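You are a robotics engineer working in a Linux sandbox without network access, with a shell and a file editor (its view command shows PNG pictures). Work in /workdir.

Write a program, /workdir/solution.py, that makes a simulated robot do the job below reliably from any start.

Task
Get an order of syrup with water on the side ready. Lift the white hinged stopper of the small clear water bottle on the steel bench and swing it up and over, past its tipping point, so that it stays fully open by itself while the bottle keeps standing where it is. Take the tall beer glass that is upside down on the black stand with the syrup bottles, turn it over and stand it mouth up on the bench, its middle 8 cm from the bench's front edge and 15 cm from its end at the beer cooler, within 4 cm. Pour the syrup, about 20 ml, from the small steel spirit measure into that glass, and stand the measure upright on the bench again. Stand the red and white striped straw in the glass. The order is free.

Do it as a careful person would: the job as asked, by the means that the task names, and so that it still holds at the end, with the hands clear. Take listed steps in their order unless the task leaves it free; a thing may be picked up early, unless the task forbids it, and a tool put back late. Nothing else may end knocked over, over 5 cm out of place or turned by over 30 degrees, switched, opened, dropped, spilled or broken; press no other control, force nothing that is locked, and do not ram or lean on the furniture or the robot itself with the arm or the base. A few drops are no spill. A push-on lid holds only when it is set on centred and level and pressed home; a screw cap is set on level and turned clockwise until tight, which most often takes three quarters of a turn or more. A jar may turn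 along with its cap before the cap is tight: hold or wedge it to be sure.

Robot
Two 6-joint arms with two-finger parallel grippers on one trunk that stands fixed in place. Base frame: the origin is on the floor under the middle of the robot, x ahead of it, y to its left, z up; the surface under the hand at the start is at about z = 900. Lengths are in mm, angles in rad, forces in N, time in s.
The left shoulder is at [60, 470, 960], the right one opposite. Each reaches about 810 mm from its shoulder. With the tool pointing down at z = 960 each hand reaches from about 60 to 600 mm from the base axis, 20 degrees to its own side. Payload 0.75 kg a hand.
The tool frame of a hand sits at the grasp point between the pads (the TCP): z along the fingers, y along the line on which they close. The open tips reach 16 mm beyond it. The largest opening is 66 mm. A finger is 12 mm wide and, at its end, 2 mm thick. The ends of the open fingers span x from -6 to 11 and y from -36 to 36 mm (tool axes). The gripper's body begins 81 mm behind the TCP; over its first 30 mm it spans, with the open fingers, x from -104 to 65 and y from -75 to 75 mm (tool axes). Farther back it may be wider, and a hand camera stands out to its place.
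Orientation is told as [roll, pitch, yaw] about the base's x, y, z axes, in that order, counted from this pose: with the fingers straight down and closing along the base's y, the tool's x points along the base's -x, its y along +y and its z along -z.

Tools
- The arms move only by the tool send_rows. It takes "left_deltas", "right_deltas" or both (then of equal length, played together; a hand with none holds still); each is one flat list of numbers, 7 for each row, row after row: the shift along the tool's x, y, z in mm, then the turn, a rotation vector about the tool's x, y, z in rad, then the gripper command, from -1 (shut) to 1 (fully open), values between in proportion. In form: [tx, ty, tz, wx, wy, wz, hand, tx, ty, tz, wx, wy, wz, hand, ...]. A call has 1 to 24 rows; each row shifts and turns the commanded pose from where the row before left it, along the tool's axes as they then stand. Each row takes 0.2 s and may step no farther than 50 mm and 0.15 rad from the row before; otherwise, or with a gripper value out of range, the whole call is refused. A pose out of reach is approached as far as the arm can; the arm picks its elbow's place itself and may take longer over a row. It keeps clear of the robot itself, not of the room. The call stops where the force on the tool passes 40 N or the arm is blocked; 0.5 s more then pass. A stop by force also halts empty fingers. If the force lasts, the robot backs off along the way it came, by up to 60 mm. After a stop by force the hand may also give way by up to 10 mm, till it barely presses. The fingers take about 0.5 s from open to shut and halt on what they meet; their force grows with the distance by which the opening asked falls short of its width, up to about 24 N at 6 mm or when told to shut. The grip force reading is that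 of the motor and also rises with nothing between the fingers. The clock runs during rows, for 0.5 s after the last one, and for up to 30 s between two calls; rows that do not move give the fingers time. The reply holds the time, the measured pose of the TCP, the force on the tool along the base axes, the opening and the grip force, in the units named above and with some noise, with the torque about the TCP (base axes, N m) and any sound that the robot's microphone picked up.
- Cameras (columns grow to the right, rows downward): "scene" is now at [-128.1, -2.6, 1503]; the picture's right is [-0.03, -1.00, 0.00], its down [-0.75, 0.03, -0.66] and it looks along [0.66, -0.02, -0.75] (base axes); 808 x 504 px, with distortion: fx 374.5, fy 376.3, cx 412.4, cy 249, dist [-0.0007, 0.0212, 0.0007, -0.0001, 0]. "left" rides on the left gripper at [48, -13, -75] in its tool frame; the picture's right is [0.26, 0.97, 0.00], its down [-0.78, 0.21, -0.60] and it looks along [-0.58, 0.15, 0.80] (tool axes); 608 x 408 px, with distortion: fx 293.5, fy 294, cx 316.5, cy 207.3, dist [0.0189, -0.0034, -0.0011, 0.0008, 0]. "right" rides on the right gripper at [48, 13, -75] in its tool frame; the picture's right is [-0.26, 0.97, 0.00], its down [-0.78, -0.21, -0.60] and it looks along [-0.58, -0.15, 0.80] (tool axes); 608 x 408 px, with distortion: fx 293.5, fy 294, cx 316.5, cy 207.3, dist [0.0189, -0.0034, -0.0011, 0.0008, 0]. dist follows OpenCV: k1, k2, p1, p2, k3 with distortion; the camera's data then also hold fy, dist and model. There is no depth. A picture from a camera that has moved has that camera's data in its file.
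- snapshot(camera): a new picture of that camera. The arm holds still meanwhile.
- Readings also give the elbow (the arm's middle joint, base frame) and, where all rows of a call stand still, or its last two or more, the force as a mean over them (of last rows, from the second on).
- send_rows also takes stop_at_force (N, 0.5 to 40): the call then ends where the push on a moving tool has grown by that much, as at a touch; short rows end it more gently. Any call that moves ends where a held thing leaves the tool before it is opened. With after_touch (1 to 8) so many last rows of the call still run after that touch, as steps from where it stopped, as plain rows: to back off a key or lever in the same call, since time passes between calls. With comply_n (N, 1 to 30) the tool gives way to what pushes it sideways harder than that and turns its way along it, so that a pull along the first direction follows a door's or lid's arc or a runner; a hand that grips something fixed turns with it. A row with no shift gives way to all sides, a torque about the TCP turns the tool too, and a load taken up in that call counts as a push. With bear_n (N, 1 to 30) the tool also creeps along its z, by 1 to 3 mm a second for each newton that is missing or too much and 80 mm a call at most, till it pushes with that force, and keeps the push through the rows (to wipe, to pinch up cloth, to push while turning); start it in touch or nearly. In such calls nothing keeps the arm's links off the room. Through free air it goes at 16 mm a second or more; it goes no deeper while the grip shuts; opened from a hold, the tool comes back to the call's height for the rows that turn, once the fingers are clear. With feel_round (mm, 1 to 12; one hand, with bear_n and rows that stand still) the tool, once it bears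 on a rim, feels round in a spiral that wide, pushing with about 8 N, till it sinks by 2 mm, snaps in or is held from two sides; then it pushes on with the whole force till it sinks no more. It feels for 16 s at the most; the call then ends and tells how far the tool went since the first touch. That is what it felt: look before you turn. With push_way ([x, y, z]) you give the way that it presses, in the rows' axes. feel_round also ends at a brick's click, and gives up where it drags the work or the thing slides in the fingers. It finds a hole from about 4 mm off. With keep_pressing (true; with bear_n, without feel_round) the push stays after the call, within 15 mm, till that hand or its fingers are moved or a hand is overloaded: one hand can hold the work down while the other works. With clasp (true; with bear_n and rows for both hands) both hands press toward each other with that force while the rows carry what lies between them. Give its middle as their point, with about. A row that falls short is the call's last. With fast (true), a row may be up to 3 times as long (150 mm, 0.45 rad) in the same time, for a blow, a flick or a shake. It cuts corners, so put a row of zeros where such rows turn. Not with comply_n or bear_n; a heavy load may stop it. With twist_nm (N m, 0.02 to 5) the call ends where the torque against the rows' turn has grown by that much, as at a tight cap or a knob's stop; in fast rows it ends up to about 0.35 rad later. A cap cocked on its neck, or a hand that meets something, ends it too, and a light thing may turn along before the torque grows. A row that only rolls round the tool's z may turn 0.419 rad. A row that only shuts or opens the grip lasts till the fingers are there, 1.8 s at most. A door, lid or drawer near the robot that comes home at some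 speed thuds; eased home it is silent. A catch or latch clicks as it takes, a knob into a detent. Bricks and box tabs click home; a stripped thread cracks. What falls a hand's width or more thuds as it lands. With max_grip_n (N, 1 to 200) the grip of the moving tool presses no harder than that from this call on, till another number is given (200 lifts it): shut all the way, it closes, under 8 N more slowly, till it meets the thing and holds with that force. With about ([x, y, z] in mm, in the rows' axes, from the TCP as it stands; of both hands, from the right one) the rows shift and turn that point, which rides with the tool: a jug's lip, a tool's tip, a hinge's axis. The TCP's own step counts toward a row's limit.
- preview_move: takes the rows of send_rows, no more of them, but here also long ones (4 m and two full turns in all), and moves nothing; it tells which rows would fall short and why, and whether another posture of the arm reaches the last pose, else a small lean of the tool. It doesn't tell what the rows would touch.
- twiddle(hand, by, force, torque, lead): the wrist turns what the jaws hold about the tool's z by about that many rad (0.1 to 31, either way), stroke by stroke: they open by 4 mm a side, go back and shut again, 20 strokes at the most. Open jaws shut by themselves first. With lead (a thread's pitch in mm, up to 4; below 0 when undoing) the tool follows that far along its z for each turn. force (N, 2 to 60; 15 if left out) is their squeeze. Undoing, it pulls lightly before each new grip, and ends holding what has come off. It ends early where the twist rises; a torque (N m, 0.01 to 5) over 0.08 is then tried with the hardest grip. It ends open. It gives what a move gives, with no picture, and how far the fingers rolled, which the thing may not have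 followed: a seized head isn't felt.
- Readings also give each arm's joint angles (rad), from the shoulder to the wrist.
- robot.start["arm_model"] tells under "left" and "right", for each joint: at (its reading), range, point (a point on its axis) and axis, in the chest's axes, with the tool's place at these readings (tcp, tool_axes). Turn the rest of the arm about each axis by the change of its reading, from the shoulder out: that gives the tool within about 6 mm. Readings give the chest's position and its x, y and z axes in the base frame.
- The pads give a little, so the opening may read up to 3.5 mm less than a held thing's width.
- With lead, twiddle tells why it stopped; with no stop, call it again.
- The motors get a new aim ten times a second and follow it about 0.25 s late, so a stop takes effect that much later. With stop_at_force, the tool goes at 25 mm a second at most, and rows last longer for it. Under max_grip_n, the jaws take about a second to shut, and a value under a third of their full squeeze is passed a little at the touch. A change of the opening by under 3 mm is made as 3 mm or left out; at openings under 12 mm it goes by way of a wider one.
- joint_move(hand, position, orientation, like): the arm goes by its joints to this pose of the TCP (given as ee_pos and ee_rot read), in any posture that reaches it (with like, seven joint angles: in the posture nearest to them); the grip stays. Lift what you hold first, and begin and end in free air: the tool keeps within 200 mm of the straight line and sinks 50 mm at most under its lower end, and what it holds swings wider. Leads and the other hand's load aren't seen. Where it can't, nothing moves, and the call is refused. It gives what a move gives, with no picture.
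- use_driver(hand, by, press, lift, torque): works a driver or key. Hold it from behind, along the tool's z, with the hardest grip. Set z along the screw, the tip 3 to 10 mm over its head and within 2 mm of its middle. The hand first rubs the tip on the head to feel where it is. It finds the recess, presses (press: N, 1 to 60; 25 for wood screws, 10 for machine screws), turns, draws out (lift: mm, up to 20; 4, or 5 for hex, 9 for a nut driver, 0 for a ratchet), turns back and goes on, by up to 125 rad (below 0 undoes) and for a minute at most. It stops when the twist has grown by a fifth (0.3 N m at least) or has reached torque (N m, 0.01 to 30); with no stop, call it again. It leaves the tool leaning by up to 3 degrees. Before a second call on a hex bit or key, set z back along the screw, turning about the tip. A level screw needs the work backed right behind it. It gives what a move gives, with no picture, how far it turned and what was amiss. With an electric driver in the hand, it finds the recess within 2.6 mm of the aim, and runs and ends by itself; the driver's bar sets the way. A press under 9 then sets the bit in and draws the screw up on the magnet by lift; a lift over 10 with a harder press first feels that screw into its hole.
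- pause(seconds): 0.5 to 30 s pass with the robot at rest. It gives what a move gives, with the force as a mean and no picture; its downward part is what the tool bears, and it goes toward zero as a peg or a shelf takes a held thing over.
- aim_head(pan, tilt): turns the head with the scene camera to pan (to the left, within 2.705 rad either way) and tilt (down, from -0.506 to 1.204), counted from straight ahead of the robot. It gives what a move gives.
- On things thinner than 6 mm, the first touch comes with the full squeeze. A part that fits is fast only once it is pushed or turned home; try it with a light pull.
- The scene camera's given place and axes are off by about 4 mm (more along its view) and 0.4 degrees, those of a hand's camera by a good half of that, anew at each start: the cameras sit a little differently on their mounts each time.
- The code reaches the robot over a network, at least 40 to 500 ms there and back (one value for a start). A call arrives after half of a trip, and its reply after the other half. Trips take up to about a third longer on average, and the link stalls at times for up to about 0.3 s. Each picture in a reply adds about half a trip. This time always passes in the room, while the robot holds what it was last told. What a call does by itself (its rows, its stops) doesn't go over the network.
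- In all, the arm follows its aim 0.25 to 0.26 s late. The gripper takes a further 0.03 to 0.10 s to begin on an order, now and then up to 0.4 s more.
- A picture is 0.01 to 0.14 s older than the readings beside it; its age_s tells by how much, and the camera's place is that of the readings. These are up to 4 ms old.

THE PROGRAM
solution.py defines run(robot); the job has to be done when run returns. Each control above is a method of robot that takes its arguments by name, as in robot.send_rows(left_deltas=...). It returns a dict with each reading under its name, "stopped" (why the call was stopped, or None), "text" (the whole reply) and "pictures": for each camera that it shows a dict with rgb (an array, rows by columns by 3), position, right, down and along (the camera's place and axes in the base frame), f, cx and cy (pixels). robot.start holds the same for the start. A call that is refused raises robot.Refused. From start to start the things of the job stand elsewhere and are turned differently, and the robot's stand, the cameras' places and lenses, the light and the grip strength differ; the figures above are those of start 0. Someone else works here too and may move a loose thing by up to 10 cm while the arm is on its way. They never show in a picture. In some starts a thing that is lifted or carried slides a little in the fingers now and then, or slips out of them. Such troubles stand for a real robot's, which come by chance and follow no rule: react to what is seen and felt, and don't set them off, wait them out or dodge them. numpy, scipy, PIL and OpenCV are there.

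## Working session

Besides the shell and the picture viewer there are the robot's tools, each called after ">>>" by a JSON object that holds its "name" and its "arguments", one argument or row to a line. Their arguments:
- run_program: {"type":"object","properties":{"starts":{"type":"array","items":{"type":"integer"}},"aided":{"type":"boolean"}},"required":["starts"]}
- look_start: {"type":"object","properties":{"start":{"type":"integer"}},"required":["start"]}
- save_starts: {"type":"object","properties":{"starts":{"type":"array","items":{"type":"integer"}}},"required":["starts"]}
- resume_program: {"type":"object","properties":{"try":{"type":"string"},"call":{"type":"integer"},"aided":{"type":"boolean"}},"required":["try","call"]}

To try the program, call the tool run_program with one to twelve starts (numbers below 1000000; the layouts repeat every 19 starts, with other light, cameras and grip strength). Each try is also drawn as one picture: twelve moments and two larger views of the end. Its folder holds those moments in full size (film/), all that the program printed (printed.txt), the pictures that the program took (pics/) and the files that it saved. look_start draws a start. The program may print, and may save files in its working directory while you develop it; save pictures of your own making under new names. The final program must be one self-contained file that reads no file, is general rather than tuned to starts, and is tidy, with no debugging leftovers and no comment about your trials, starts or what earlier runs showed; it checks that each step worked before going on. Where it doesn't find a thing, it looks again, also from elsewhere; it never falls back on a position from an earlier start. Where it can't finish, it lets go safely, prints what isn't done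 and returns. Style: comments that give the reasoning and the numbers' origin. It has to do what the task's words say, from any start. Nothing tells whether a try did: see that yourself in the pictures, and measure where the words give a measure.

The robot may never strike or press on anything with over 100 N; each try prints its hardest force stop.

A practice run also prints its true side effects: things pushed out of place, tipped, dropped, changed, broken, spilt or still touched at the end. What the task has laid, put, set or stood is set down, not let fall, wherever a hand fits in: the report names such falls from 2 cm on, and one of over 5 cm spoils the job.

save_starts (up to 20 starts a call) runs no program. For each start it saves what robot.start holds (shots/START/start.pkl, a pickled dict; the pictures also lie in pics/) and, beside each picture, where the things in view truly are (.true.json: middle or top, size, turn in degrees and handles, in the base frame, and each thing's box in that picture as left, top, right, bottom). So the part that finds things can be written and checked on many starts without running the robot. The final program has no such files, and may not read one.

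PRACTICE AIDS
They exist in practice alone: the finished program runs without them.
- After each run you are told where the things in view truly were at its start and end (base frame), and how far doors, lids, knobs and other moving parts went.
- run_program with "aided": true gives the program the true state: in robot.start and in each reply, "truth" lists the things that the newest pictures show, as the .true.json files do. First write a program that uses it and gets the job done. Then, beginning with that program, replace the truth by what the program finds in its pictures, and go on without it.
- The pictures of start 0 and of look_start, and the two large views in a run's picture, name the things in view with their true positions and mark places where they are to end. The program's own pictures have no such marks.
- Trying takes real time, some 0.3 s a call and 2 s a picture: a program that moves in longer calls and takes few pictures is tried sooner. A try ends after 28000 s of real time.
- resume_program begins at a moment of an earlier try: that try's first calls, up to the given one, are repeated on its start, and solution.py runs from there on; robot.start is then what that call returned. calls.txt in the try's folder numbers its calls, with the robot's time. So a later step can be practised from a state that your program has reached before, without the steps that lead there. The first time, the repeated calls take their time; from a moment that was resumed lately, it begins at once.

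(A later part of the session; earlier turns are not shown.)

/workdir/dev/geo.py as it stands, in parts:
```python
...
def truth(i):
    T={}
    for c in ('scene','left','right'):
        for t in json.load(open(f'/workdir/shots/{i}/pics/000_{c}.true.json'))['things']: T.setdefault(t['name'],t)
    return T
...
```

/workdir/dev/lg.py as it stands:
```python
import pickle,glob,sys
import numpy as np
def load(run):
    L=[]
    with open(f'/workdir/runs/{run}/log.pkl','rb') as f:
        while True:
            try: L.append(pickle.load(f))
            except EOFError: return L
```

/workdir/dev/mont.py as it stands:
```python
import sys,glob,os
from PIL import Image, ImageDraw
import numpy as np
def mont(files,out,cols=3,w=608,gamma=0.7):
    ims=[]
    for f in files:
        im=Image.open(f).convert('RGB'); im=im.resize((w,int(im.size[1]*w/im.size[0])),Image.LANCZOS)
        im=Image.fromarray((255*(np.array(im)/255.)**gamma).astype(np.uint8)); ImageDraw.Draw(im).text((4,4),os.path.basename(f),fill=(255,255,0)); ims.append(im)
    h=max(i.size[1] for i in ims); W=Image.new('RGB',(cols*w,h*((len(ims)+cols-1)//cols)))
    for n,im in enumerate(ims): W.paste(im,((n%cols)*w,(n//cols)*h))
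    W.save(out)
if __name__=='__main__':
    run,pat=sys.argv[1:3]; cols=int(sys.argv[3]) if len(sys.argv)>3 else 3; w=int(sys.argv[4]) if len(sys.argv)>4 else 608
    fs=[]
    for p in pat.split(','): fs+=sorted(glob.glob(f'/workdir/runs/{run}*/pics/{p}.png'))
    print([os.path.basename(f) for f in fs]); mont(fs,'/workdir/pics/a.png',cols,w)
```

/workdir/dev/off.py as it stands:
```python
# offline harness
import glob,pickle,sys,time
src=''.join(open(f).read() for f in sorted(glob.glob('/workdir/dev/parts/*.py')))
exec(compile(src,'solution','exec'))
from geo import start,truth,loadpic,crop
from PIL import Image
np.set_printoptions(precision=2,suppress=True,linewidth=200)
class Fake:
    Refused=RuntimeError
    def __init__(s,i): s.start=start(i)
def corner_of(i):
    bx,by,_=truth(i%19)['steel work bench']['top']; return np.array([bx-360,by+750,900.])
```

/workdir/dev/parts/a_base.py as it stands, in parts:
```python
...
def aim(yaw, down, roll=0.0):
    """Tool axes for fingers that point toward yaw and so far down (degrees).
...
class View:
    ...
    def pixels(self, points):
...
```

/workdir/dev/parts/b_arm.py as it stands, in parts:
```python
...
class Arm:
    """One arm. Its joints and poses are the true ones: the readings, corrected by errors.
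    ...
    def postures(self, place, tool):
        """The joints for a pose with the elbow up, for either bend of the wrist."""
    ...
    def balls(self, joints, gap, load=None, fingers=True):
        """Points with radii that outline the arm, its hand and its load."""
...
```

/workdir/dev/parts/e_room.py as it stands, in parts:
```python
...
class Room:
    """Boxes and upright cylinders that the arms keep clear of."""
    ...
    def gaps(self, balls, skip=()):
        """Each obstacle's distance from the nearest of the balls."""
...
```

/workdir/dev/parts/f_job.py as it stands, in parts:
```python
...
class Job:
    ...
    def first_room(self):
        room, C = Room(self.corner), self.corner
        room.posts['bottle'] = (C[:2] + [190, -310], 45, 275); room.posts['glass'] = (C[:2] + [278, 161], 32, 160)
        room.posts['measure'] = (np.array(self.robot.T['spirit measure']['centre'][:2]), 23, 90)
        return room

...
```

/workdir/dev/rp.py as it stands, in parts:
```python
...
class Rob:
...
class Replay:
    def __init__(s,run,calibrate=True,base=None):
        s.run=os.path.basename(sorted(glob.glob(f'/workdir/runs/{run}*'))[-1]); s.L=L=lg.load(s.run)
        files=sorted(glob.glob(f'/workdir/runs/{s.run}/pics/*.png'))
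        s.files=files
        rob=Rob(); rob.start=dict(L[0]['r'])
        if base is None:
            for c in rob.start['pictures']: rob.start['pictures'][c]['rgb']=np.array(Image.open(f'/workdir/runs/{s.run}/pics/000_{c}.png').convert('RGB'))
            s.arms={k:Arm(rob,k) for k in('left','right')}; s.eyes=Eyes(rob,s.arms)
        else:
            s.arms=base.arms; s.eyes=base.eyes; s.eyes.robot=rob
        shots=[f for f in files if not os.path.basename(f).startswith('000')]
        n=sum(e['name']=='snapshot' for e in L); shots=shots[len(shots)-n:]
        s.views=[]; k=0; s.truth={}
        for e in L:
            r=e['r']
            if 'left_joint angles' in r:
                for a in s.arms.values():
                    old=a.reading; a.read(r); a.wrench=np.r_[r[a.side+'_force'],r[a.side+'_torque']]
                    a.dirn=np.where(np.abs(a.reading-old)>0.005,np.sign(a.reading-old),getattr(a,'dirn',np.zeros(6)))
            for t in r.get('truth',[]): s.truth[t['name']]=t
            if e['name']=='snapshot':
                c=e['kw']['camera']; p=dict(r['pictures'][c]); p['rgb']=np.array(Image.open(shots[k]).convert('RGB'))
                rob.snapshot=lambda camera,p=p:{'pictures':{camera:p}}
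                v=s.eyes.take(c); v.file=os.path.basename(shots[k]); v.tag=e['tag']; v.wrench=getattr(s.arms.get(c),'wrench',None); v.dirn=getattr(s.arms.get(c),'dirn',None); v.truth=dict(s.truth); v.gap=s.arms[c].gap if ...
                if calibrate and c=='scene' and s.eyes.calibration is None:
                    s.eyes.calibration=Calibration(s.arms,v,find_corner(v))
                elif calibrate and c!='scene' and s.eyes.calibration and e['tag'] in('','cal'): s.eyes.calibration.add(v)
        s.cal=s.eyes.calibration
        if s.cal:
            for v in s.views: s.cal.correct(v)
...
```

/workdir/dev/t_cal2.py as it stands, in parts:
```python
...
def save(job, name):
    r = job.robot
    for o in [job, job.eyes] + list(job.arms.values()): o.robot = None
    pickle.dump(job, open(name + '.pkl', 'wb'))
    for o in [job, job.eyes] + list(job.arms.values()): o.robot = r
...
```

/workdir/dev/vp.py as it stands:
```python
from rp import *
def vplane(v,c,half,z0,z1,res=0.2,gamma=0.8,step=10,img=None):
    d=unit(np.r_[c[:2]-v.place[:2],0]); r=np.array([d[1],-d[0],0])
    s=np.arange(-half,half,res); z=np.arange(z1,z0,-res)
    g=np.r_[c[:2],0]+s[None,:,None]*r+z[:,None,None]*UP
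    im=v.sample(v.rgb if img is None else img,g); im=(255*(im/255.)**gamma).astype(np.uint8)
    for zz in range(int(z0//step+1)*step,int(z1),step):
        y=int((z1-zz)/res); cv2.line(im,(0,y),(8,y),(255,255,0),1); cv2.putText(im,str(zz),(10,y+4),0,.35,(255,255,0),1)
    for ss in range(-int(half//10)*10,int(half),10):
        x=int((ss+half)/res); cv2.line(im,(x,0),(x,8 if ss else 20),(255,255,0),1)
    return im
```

```bash
cd /workdir/dev; python3 - <<'E'
from mont import *
mont(['/workdir/runs/011_start0/pics/075_left.png']+sorted(glob.glob('/workdir/runs/011_start3/pics/*left.png'))[-1:]+sorted(glob.glob('/workdir/runs/011_start7/pics/*left.png'))[-1:]+['/workdir/runs/011_start0/pics/002_scene.png'],'/workdir/pics/a.png',2,912,0.7)
E
cat ../runs/011_start0/calls.txt | head -70
```

```text
1 1.3 s aim_head
2 1.9 s snapshot
3 8.0 s send_rows
4 8.4 s snapshot
5 14.6 s send_rows
6 15.2 s snapshot
7 20.9 s send_rows
8 21.4 s snapshot
9 26.0 s send_rows
10 26.5 s snapshot
11 31.7 s send_rows
12 32.2 s snapshot
13 38.8 s send_rows
14 42.2 s send_rows
15 42.6 s snapshot
16 49.5 s send_rows
17 53.1 s send_rows
18 53.5 s snapshot
19 60.4 s send_rows
20 63.0 s send_rows
21 63.5 s snapshot
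22 69.1 s send_rows
23 69.5 s snapshot
24 75.3 s send_rows
25 75.8 s snapshot
26 82.6 s send_rows
27 83.9 s send_rows
28 84.4 s snapshot
29 87.7 s send_rows
30 93.5 s send_rows
31 98.7 s send_rows
32 100.4 s send_rows
33 100.9 s snapshot
34 103.4 s send_rows
35 105.3 s joint_move
36 107.3 s joint_move
37 109.2 s joint_move
38 111.9 s send_rows
39 112.3 s snapshot
40 114.1 s send_rows
41 117.7 s send_rows
42 119.2 s send_rows
43 119.7 s snapshot
44 121.8 s send_rows
45 126.2 s send_rows
46 128.2 s send_rows
47 128.7 s snapshot
48 130.9 s joint_move
49 132.8 s joint_move
50 134.8 s joint_move
51 136.8 s joint_move
52 138.5 s send_rows
53 142.9 s send_rows
54 144.5 s send_rows
55 144.9 s snapshot
```

View /workdir/pics/a.png

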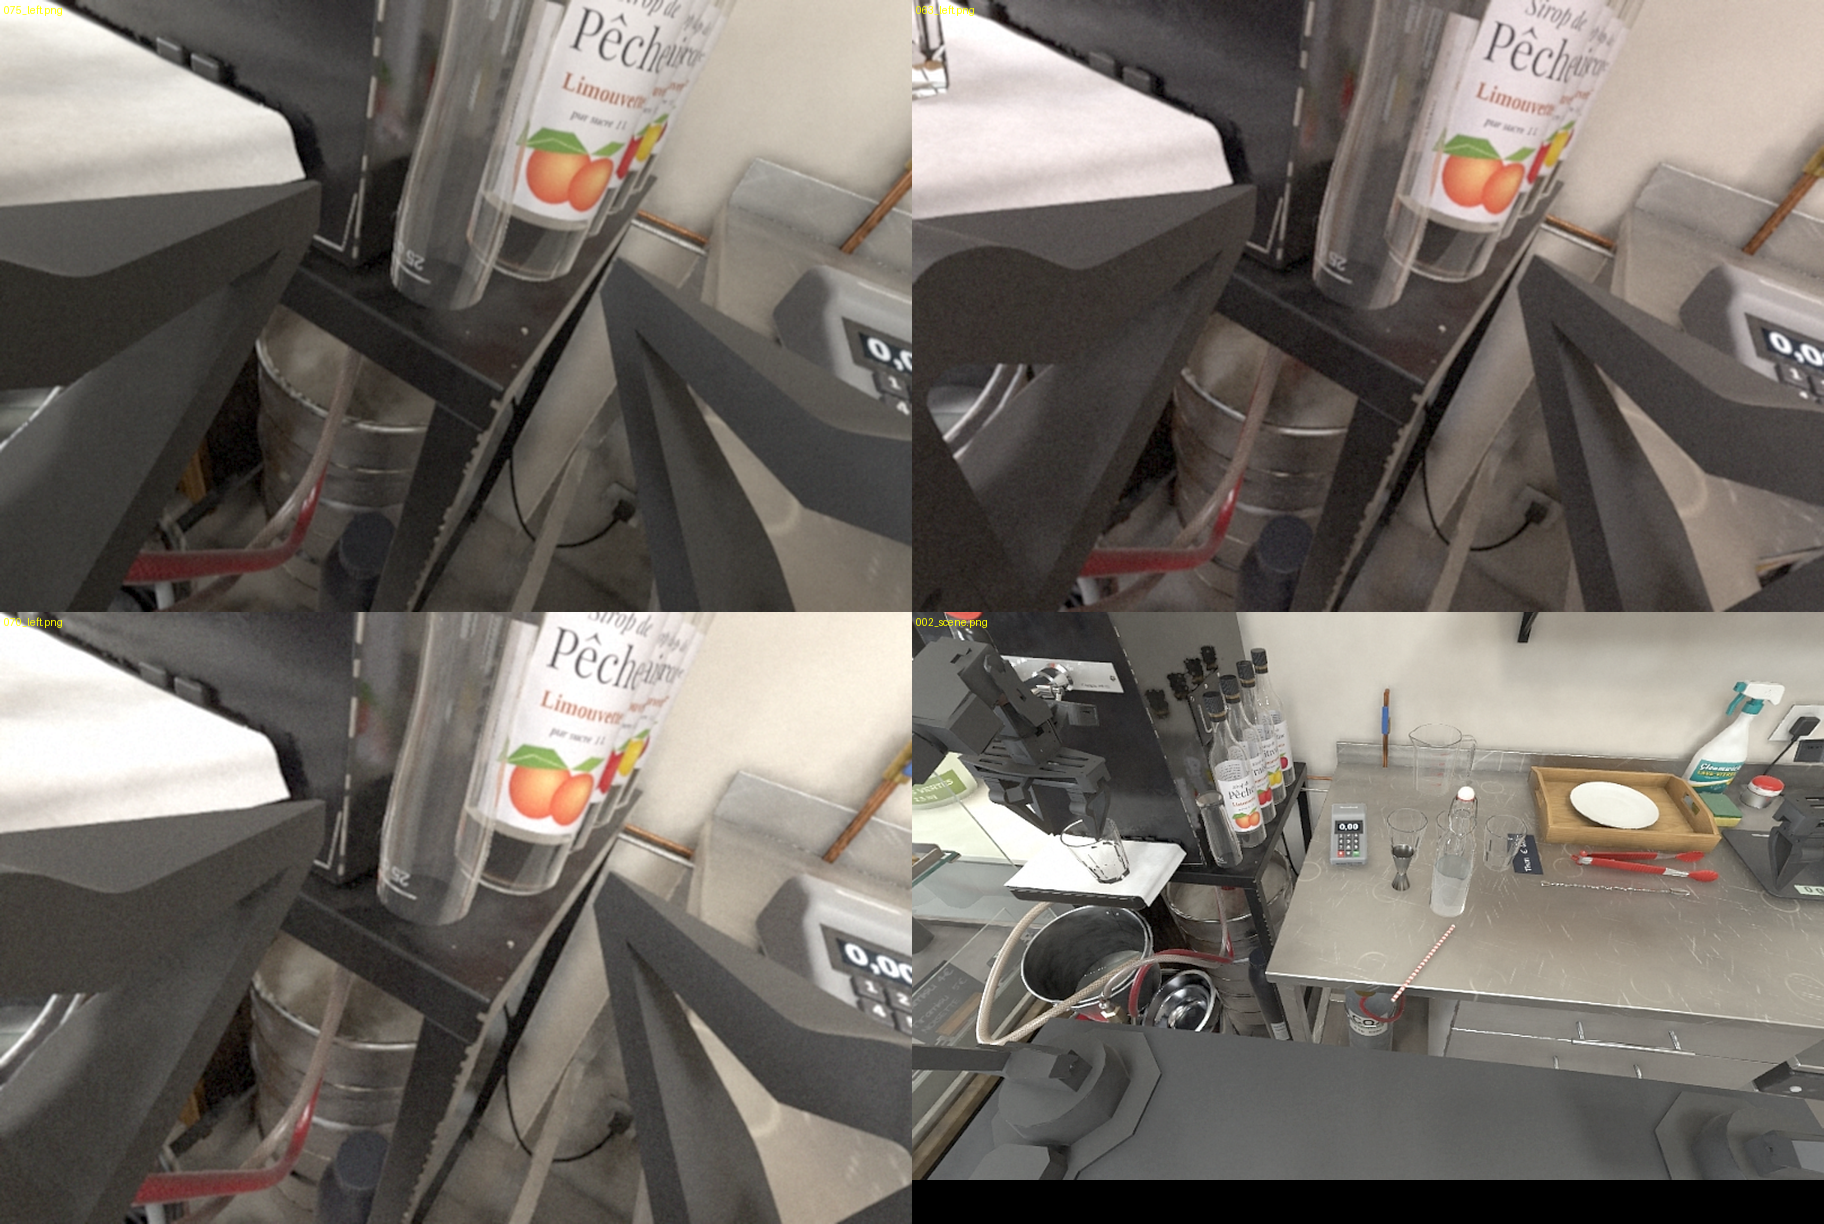

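```bash
cd /workdir/dev; cat > g1.py <<'E'
from vp import *
ims=[]
for run in ('011_start0','011_start3','011_start7'):
    R=Replay(run); v=R.views[-1]; G=np.array(v.truth['tall beer glass']['centre']); C=corner_of(int(run[9:]))
    print(run,v.place-C,G-C)
    ims.append(vplane(v,G,60,880,1075,0.22,0.6))
    if run.endswith('0'): s=R.views[0]; ims0=vplane(s,G,60,880,1075,0.22,0.6)
    pickle.dump([(x.name,x.file,x.place,x.axes) for x in R.views],open(f'/tmp/{run}.pkl','wb'))
Image.fromarray(np.hstack(ims+[ims0])).save('/workdir/pics/a.png')
E
time python3 g1.py
```

```text
011_start0 [ 80.47  67.46 147.74] [278. 161.  79.]
011_start3 [ 73.09  66.63 147.94] [278. 161.  79.]
011_start7 [ 75.75  67.76 148.2 ] [278. 161.  79.]
real	0m26.420s
user	0m33.963s
sys	0m1.064s
```

View /workdir/pics/a.png

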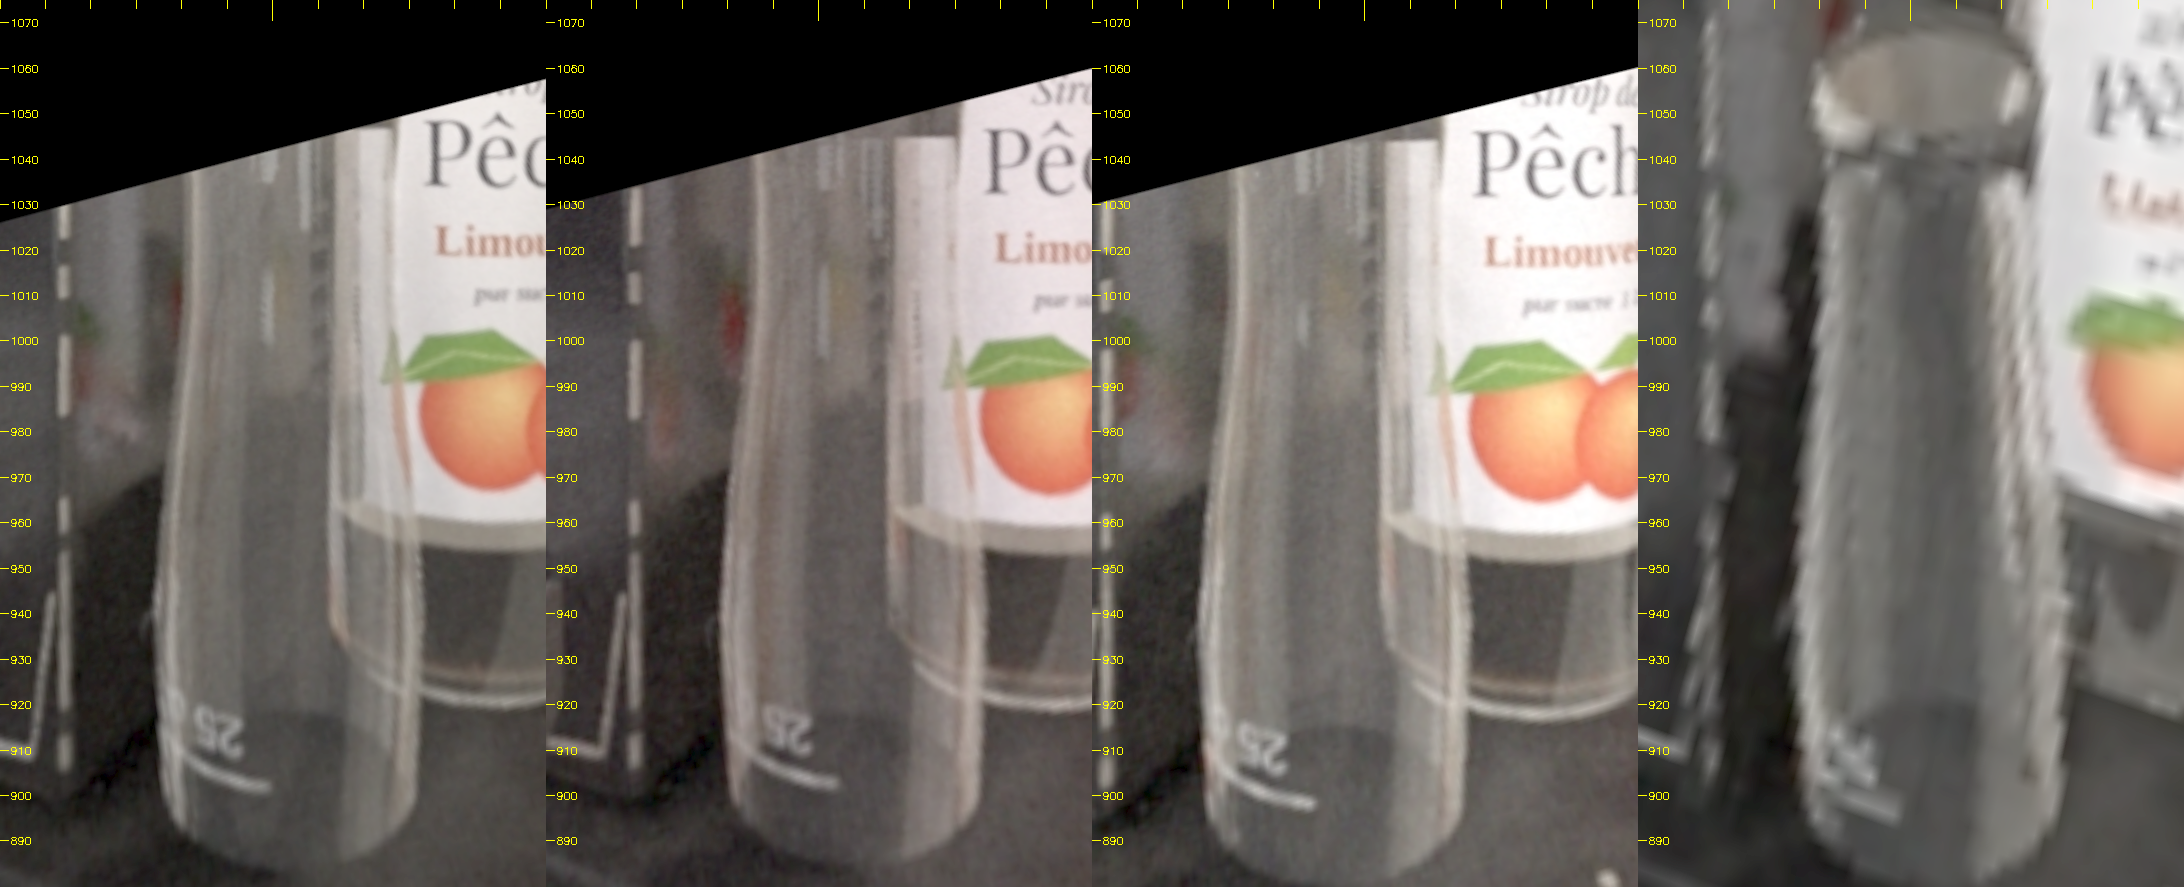

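```bash
cd /workdir/dev
cat > g2.py <<'E'
from off import *
rob=Fake(0); L=Arm(rob,'left'); print(L.limits)
for cx in (260,360):
  for cy in (240,340):
    C=np.array([cx,cy,900.]); room=Room(C)
    print('corner',C)
    for name,roll in (('A',180),('B',0)):
      for z,pitch in ((1000,0),(1000,-8),(1000,8)):
        G=C+[278,161,z-900]
        for yaw in (20,):
            out=[]
            for j in L.postures(G,aim(yaw,pitch,roll)):
                g=room.gaps(L.balls(j,60)); k=sorted(g,key=g.get)[:3]
                out.append(f"{j} "+' '.join(f'{n[:6]}:{g[n]:.0f}' for n in k))
            print(' pick',name,z,pitch,yaw,out)
        P=C+[80,-150,1058-z]
        for yaw in (0,-20):
            out=[]
            for j in L.postures(P,aim(yaw,-pitch,180-roll)):
                g=room.gaps(L.balls(j,60)); k=sorted(g,key=g.get)[:2]
                out.append(f"{j} "+' '.join(f'{n[:6]}:{g[n]:.0f}' for n in k))
            print('    place',yaw,out)
E
python3 g2.py
```

```text
[[-3.05  3.05]
 [-1.82  1.22]
 [ 0.03  3.11]
 [-3.05  3.05]
 [-1.83  2.2 ]
 [-3.05  3.05]]
corner [260. 240. 900.]
 pick A 1000 0 20 ['[ 0.44  0.26  2.21 -2.23  1.12 -0.52] cooler:9 drip t:11 syrup :13', '[ 0.44  0.26  2.21  0.91 -1.12  2.63] cooler:9 drip t:11 syrup :13']
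    place 0 ['[ 1.36  0.52  1.95 -1.73  1.44  2.47] bench:-7 trunk:78', '[ 1.36  0.52  1.95  1.41 -1.44 -0.67] bench:-7 trunk:78']
    place -20 ['[ 1.28  0.39  2.2  -2.13  1.26  2.69] bench:-7 trunk:78', '[ 1.28  0.39  2.21  1.01 -1.26 -0.45] bench:-7 trunk:78']
 pick A 1000 -8 20 ['[ 0.44  0.34  2.21 -2.33  1.3  -0.42] hoses:8 cooler:8 drip t:9', '[ 0.44  0.34  2.21  0.82 -1.3   2.72] hoses:8 cooler:8 drip t:9']
    place 0 ['[ 1.36  0.45  1.94 -1.63  1.32  2.38] bench:3 trunk:96', '[ 1.36  0.45  1.94  1.51 -1.32 -0.76] bench:3 trunk:96']
    place -20 ['[ 1.28  0.31  2.2  -2.03  1.09  2.57] bench:3 trunk:94', '[ 1.28  0.31  2.2   1.11 -1.09 -0.57] bench:3 trunk:94']
 pick A 1000 8 20 ['[ 0.44  0.19  2.19 -2.1   0.95 -0.65] cooler:8 syrup :12 drip t:12', '[ 0.44  0.19  2.19  1.04 -0.95  2.49] cooler:8 syrup :12 drip t:12']
    place 0 ['[ 1.36  0.59  1.94 -1.82  1.56  2.55] bench:-15 trunk:50', '[ 1.36  0.59  1.94  1.32 -1.56 -0.6 ] bench:-15 trunk:50']
    place -20 ['[ 1.28  0.48  2.2  -2.21  1.43  2.77] bench:-17 trunk:50', '[ 1.28  0.48  2.2   0.93 -1.43 -0.37] bench:-17 trunk:50']
 pick B 1000 0 20 ['[ 0.44  0.26  2.21 -2.23  1.12  2.63] cooler:9 drip t:11 syrup :13', '[ 0.44  0.26  2.21  0.91 -1.12 -0.52] cooler:9 drip t:11 syrup :13']
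    place 0 ['[ 1.36  0.52  1.95 -1.73  1.44 -0.67] bench:12 trunk:33', '[ 1.36  0.52  1.95  1.41 -1.44  2.47] bench:12 trunk:33']
    place -20 ['[ 1.28  0.39  2.2  -2.14  1.26 -0.45] bench:-1 trunk:33', '[ 1.28  0.39  2.2   1.01 -1.26  2.69] bench:-1 trunk:33']
 pick B 1000 -8 20 ['[ 0.44  0.34  2.21 -2.33  1.3   2.72] cooler:8 drip t:9 syrup :12', '[ 0.44  0.34  2.21  0.82 -1.3  -0.42] cooler:8 drip t:9 syrup :12']
    place 0 ['[ 1.36  0.45  1.94 -1.63  1.32 -0.76] bench:22 trunk:34', '[ 1.36  0.45  1.94  1.51 -1.32  2.38] bench:22 trunk:34']
    place -20 ['[ 1.28  0.31  2.2  -2.03  1.09 -0.57] bench:8 trunk:34', '[ 1.28  0.31  2.2   1.11 -1.09  2.58] bench:8 trunk:34']
 pick B 1000 8 20 ['[ 0.44  0.19  2.19 -2.1   0.94  2.49] cooler:8 drip t:12 syrup :13', '[ 0.44  0.19  2.19  1.05 -0.94 -0.65] cooler:8 drip t:12 syrup :13']
    place 0 ['[ 1.36  0.59  1.94 -1.83  1.57 -0.6 ] bench:-4 trunk:47', '[ 1.36  0.59  1.94  1.32 -1.57  2.55] bench:-4 trunk:47']
    place -20 ['[ 1.28  0.48  2.19 -2.21  1.43 -0.37] bench:-17 trunk:46', '[ 1.28  0.48  2.19  0.93 -1.43  2.77] bench:-17 trunk:46']
corner [260. 340. 900.]
 pick A 1000 0 20 ['[ 0.13  0.2   2.32 -2.57  1.02 -0.32] cooler:9 drip t:11 syrup :13', '[ 0.13  0.19  2.32  0.57 -1.02  2.82] cooler:9 drip t:11 syrup :13']
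    place 0 ['[ 1.29  0.33  2.33 -1.82  1.44  2.68] bench:-7 trunk:78', '[ 1.29  0.33  2.33  1.32 -1.44 -0.46] bench:-7 trunk:78']
    place -20 ['[ 1.16  0.23  2.56 -2.3   1.33  2.88] bench:-7 trunk:78', '[ 1.16  0.23  2.56  0.84 -1.33 -0.27] bench:-7 trunk:78']
 pick A 1000 -8 20 ['[ 0.12  0.29  2.32 -2.64  1.24 -0.25] hoses:8 cooler:8 drip t:9', '[ 0.12  0.29  2.32  0.5  -1.24  2.89] hoses:8 cooler:8 drip t:9']
    place 0 ['[ 1.29  0.24  2.33 -1.74  1.3   2.57] bench:3 trunk:96', '[ 1.29  0.24  2.33  1.41 -1.3  -0.57] bench:3 trunk:96']
    place -20 ['[ 1.15  0.11  2.55 -2.22  1.11  2.76] bench:3 trunk:94', '[ 1.15  0.11  2.55  0.92 -1.11 -0.38] bench:3 trunk:94']
 pick A 1000 8 20 ['[ 0.12  0.12  2.29 -2.47  0.81 -0.44] cooler:8 syrup :12 drip t:12', '[ 0.12  0.12  2.29  0.68 -0.81  2.71] cooler:8 syrup :12 drip t:12']
    place 0 ['[ 1.29  0.43  2.33 -1.89  1.59  2.77] bench:-15 trunk:50', '[ 1.29  0.43  2.33  1.26 -1.59 -0.37] bench:-15 trunk:50']
    place -20 ['[ 1.15  0.35  2.54  0.8  -1.54 -0.18] bench:-17 trunk:50', '[ 1.15  0.35  2.54 -2.35  1.54  2.96] bench:-17 trunk:50']
 pick B 1000 0 20 ['[ 0.13  0.19  2.32  0.57 -1.02 -0.32] cooler:9 drip t:11 syrup :13', '[ 0.13  0.19  2.32 -2.57  1.02  2.82] cooler:9 drip t:11 syrup :13']
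    place 0 ['[ 1.29  0.33  2.33 -1.82  1.44 -0.46] bench:12 trunk:33', '[ 1.29  0.33  2.33  1.32 -1.44  2.68] bench:12 trunk:33']
    place -20 ['[ 1.16  0.23  2.56 -2.3   1.33 -0.27] bench:-1 trunk:33', '[ 1.16  0.23  2.56  0.84 -1.33  2.88] bench:-1 trunk:33']
 pick B 1000 -8 20 ['[ 0.12  0.29  2.32  0.5  -1.24 -0.25] cooler:8 drip t:9 syrup :12', '[ 0.12  0.29  2.32 -2.64  1.24  2.89] cooler:8 drip t:9 syrup :12']
    place 0 ['[ 1.29  0.24  2.33 -1.74  1.3  -0.57] bench:22 trunk:34', '[ 1.29  0.24  2.33  1.41 -1.3   2.57] bench:22 trunk:34']
    place -20 ['[ 1.15  0.11  2.55 -2.22  1.11 -0.38] bench:8 trunk:34', '[ 1.15  0.11  2.55  0.92 -1.11  2.76] bench:8 trunk:34']
 pick B 1000 8 20 ['[ 0.12  0.12  2.29  0.68 -0.81 -0.44] cooler:8 drip t:12 syrup :13', '[ 0.12  0.12  2.29 -2.46  0.81  2.7 ] cooler:8 drip t:12 syrup :13']
    place 0 ['[ 1.29  0.43  2.33 -1.89  1.6  -0.37] bench:-4 trunk:47', '[ 1.29  0.43  2.33  1.25 -1.6   2.77] bench:-4 trunk:47']
    place -20 ['[ 1.15  0.35  2.54 -2.35  1.54 -0.18] bench:-17 trunk:46', '[ 1.15  0.35  2.54  0.8  -1.54  2.96] bench:-17 trunk:46']
corner [360. 240. 900.]
 pick A 1000 0 20 ['[ 0.34  0.47  1.83 -2.25  0.96 -0.62] cooler:9 drip t:11 syrup :13', '[ 0.34  0.47  1.83  0.89 -0.96  2.52] cooler:9 drip t:11 syrup :13']
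    place 0 ['[ 1.13  0.59  1.8  -1.9   1.27  2.44] bench:-7 trunk:97', '[ 1.13  0.59  1.8   1.24 -1.27 -0.7 ] bench:-7 trunk:97']
    place -20 ['[ 1.02  0.47  2.04  0.78 -1.09 -0.43] bench:-7 trunk:104', '[ 1.02  0.47  2.04 -2.37  1.09  2.72] bench:-7 trunk:104']
 pick A 1000 -8 20 ['[ 0.34  0.54  1.83 -2.37  1.12 -0.51] hoses:8 cooler:8 drip t:9', '[ 0.34  0.54  1.83  0.77 -1.12  2.63] hoses:8 cooler:8 drip t:9']
    place 0 ['[ 1.12  0.52  1.8  -1.78  1.15  2.33] bench:3 trunk:123', '[ 1.12  0.52  1.8   1.36 -1.15 -0.81] bench:3 trunk:123']
    place -20 ['[ 1.01  0.4   2.03 -2.25  0.91  2.6 ] bench:3 trunk:128', '[ 1.01  0.4   2.03  0.89 -0.91 -0.54] bench:3 trunk:128']
 pick A 1000 8 20 ['[ 0.34  0.42  1.8  -2.09  0.8  -0.77] cooler:8 syrup :12 drip t:12', '[ 0.34  0.42  1.8   1.05 -0.8   2.37] cooler:8 syrup :12 drip t:12']
    place 0 ['[ 1.12  0.66  1.79 -2.01  1.4   2.52] bench:-15 trunk:76', '[ 1.12  0.66  1.79  1.13 -1.4  -0.62] bench:-15 trunk:76']
    place -20 ['[ 1.01  0.55  2.03  0.7  -1.27 -0.35] bench:-17 trunk:83', '[ 1.01  0.55  2.03 -2.45  1.27  2.79] bench:-17 trunk:83']
 pick B 1000 0 20 ['[ 0.34  0.47  1.83 -2.25  0.96  2.52] cooler:9 drip t:11 syrup :13', '[ 0.34  0.47  1.83  0.89 -0.96 -0.62] cooler:9 drip t:11 syrup :13']
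    place 0 ['[ 1.13  0.59  1.8  -1.9   1.27 -0.7 ] bench:12 trunk:97', '[ 1.13  0.59  1.8   1.24 -1.27  2.44] bench:12 trunk:97']
    place -20 ['[ 1.02  0.47  2.04 -2.37  1.09 -0.43] bench:-1 trunk:104', '[ 1.02  0.47  2.04  0.77 -1.09  2.72] bench:-1 trunk:104']
 pick B 1000 -8 20 ['[ 0.34  0.54  1.83  0.77 -1.12 -0.52] cooler:8 drip t:9 syrup :12', '[ 0.34  0.54  1.83 -2.37  1.12  2.63] cooler:8 drip t:9 syrup :12']
    place 0 ['[ 1.12  0.52  1.8  -1.78  1.15 -0.81] bench:22 trunk:121', '[ 1.12  0.52  1.8   1.36 -1.15  2.33] bench:22 trunk:121']
    place -20 ['[ 1.01  0.4   2.03 -2.26  0.91 -0.54] bench:8 trunk:123', '[ 1.01  0.4   2.03  0.89 -0.91  2.6 ] bench:8 trunk:123']
 pick B 1000 8 20 ['[ 0.34  0.42  1.8  -2.09  0.8   2.37] cooler:8 drip t:12 syrup :13', '[ 0.34  0.42  1.8   1.06 -0.8  -0.78] cooler:8 drip t:12 syrup :13']
    place 0 ['[ 1.12  0.66  1.79 -2.01  1.41 -0.62] bench:-4 trunk:75', '[ 1.12  0.66  1.79  1.13 -1.41  2.52] bench:-4 trunk:76']
    place -20 ['[ 1.01  0.55  2.03 -2.45  1.27 -0.35] bench:-17 trunk:83', '[ 1.01  0.55  2.03  0.7  -1.27  2.79] bench:-17 trunk:83']
corner [360. 340. 900.]
 pick A 1000 0 20 ['[ 0.1   0.42  1.92 -2.54  0.87 -0.42] cooler:9 drip t:11 syrup :13', '[ 0.1   0.42  1.92  0.6  -0.87  2.73] cooler:9 drip t:11 syrup :13']
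    place 0 ['[ 1.    0.41  2.17 -2.07  1.28  2.65] bench:-7 trunk:97', '[ 1.    0.41  2.17  1.07 -1.28 -0.49] bench:-7 trunk:97']
    place -20 ['[ 0.83  0.32  2.35  0.53 -1.16 -0.23] bench:-7 trunk:104', '[ 0.83  0.32  2.35 -2.61  1.16  2.91] bench:-7 trunk:104']
 pick A 1000 -8 20 ['[ 0.09  0.49  1.92 -2.63  1.06 -0.33] hoses:8 cooler:8 drip t:9', '[ 0.09  0.49  1.92  0.51 -1.06  2.81] hoses:8 cooler:8 drip t:9']
    place 0 ['[ 0.99  0.33  2.17 -1.97  1.12  2.54] bench:3 trunk:123', '[ 0.99  0.33  2.17  1.18 -1.12 -0.6 ] bench:3 trunk:123']
    place -20 ['[ 0.83  0.23  2.34  0.6  -0.94 -0.32] bench:3 trunk:128', '[ 0.83  0.23  2.34 -2.54  0.94  2.83] bench:3 trunk:128']
 pick A 1000 8 20 ['[ 0.09  0.36  1.9  -2.4   0.68 -0.55] cooler:8 syrup :12 drip t:12', '[ 0.09  0.36  1.9   0.74 -0.68  2.59] cooler:8 syrup :12 drip t:12']
    place 0 ['[ 0.99  0.49  2.16 -2.15  1.44  2.74] bench:-15 trunk:76', '[ 0.99  0.49  2.16  0.99 -1.44 -0.4 ] bench:-15 trunk:76']
    place -20 ['[ 0.83  0.42  2.34  0.49 -1.37 -0.18] bench:-17 trunk:83', '[ 0.83  0.42  2.34 -2.66  1.38  2.97] bench:-17 trunk:83']
 pick B 1000 0 20 ['[ 0.1   0.42  1.92  0.6  -0.87 -0.42] cooler:9 drip t:11 syrup :13', '[ 0.1   0.42  1.92 -2.54  0.87  2.72] cooler:9 drip t:11 syrup :13']
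    place 0 ['[ 1.    0.41  2.17 -2.07  1.28 -0.49] bench:12 trunk:97', '[ 1.    0.41  2.17  1.07 -1.28  2.65] bench:12 trunk:97']
    place -20 ['[ 0.83  0.32  2.35 -2.61  1.16 -0.23] bench:-1 trunk:104', '[ 0.83  0.32  2.35  0.53 -1.16  2.91] bench:-1 trunk:104']
 pick B 1000 -8 20 ['[ 0.09  0.49  1.92  0.51 -1.06 -0.33] cooler:8 drip t:9 syrup :12', '[ 0.09  0.49  1.92 -2.63  1.06  2.81] cooler:8 drip t:9 syrup :12']
    place 0 ['[ 0.99  0.33  2.17 -1.97  1.12 -0.6 ] bench:22 trunk:121', '[ 0.99  0.33  2.17  1.18 -1.12  2.54] bench:22 trunk:121']
    place -20 ['[ 0.83  0.23  2.34 -2.54  0.94 -0.31] bench:8 trunk:123', '[ 0.83  0.23  2.34  0.6  -0.94  2.83] bench:8 trunk:123']
 pick B 1000 8 20 ['[ 0.09  0.36  1.9   0.74 -0.68 -0.55] cooler:8 drip t:12 syrup :13', '[ 0.09  0.36  1.9  -2.4   0.68  2.59] cooler:8 drip t:12 syrup :13']
    place 0 ['[ 0.99  0.49  2.16 -2.15  1.44 -0.4 ] bench:-4 trunk:75', '[ 0.99  0.49  2.16  0.99 -1.44  2.74] bench:-4 trunk:76']
    place -20 ['[ 0.83  0.42  2.34 -2.66  1.38 -0.18] bench:-17 trunk:83', '[ 0.83  0.42  2.34  0.49 -1.38  2.97] bench:-17 trunk:83']
```

```bash
cd /workdir/dev; cat > cache.py <<'E'
# caches replays: views with calibrated cameras
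from rp import *
import rp
class _P(pickle.Pickler):
    def persistent_id(s,o):
        if isinstance(o,Rob): return 'rob'
        if isinstance(o,type) and o.__name__ in ('View','Arm','Calibration','Eyes','Room','Replay') : return o.__name__
class _U(pickle.Unpickler):
    def persistent_load(s,n): return Rob() if n=='rob' else globals()[n]
def replay(run,**kw):
    f=f'/tmp/rp_{run}.pkl'
    if os.path.exists(f): return _U(open(f,'rb')).load()
    R=Replay(run,**kw); _P(open(f,'wb')).dump(R); return R
E
cat > g3.py <<'E'
from cache import *
from vp import vplane
rows=[]
for run in ('011_start0','011_start3','011_start7'):
    R=replay(run); M=np.array(R.views[0].truth['spirit measure']['centre']); ims=[]
    vs=[v for v in R.views if (lambda u:5<u[0]<v.rgb.shape[1] and 5<u[1]<v.rgb.shape[0] and v.free[int(u[1]),int(u[0])])(v.pixels(M))]
    print(run,M,[(v.file,int(np.linalg.norm(v.place-M))) for v in vs])
    vs=vs[:1]+sorted(vs[1:],key=lambda v:np.linalg.norm(v.place-M))[:5]
    ims=[vplane(v,M,40,870,1020,0.3,0.7) for v in vs]
    while len(ims)<6: ims.append(ims[0]*0)
    rows.append(np.hstack(ims))
Image.fromarray(np.vstack(rows)).save('/workdir/pics/a.png')
E
time python3 g3.py
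```

```text
011_start0 [501.  23. 944.] [('002_scene.png', 845), ('005_left.png', 499), ('008_left.png', 388), ('011_left.png', 293), ('014_left.png', 367), ('017_left.png', 415), ('021_left.png', 431), ('025_right.png', 644), ('029_right.png', 505), ('039_right.png', 464), ('047_right.png', 332), ('055_right.png', 346), ('060_right.png', 327), ('065_right.png', 388)]
011_start3 [535. 261. 944.] [('002_scene.png', 905), ('004_left.png', 434), ('007_left.png', 321), ('015_left.png', 389), ('023_right.png', 780), ('027_right.png', 622), ('037_right.png', 551), ('042_right.png', 453), ('048_right.png', 446), ('054_right.png', 461)]
011_start7 [363. 100. 944.] [('002_scene.png', 750), ('004_left.png', 415), ('007_left.png', 379), ('010_left.png', 270), ('012_left.png', 302), ('015_left.png', 328), ('027_right.png', 474), ('037_right.png', 363), ('043_right.png', 339), ('049_right.png', 299), ('059_right.png', 368)]
real	0m25.888s
user	0m33.595s
sys	0m1.007s
```

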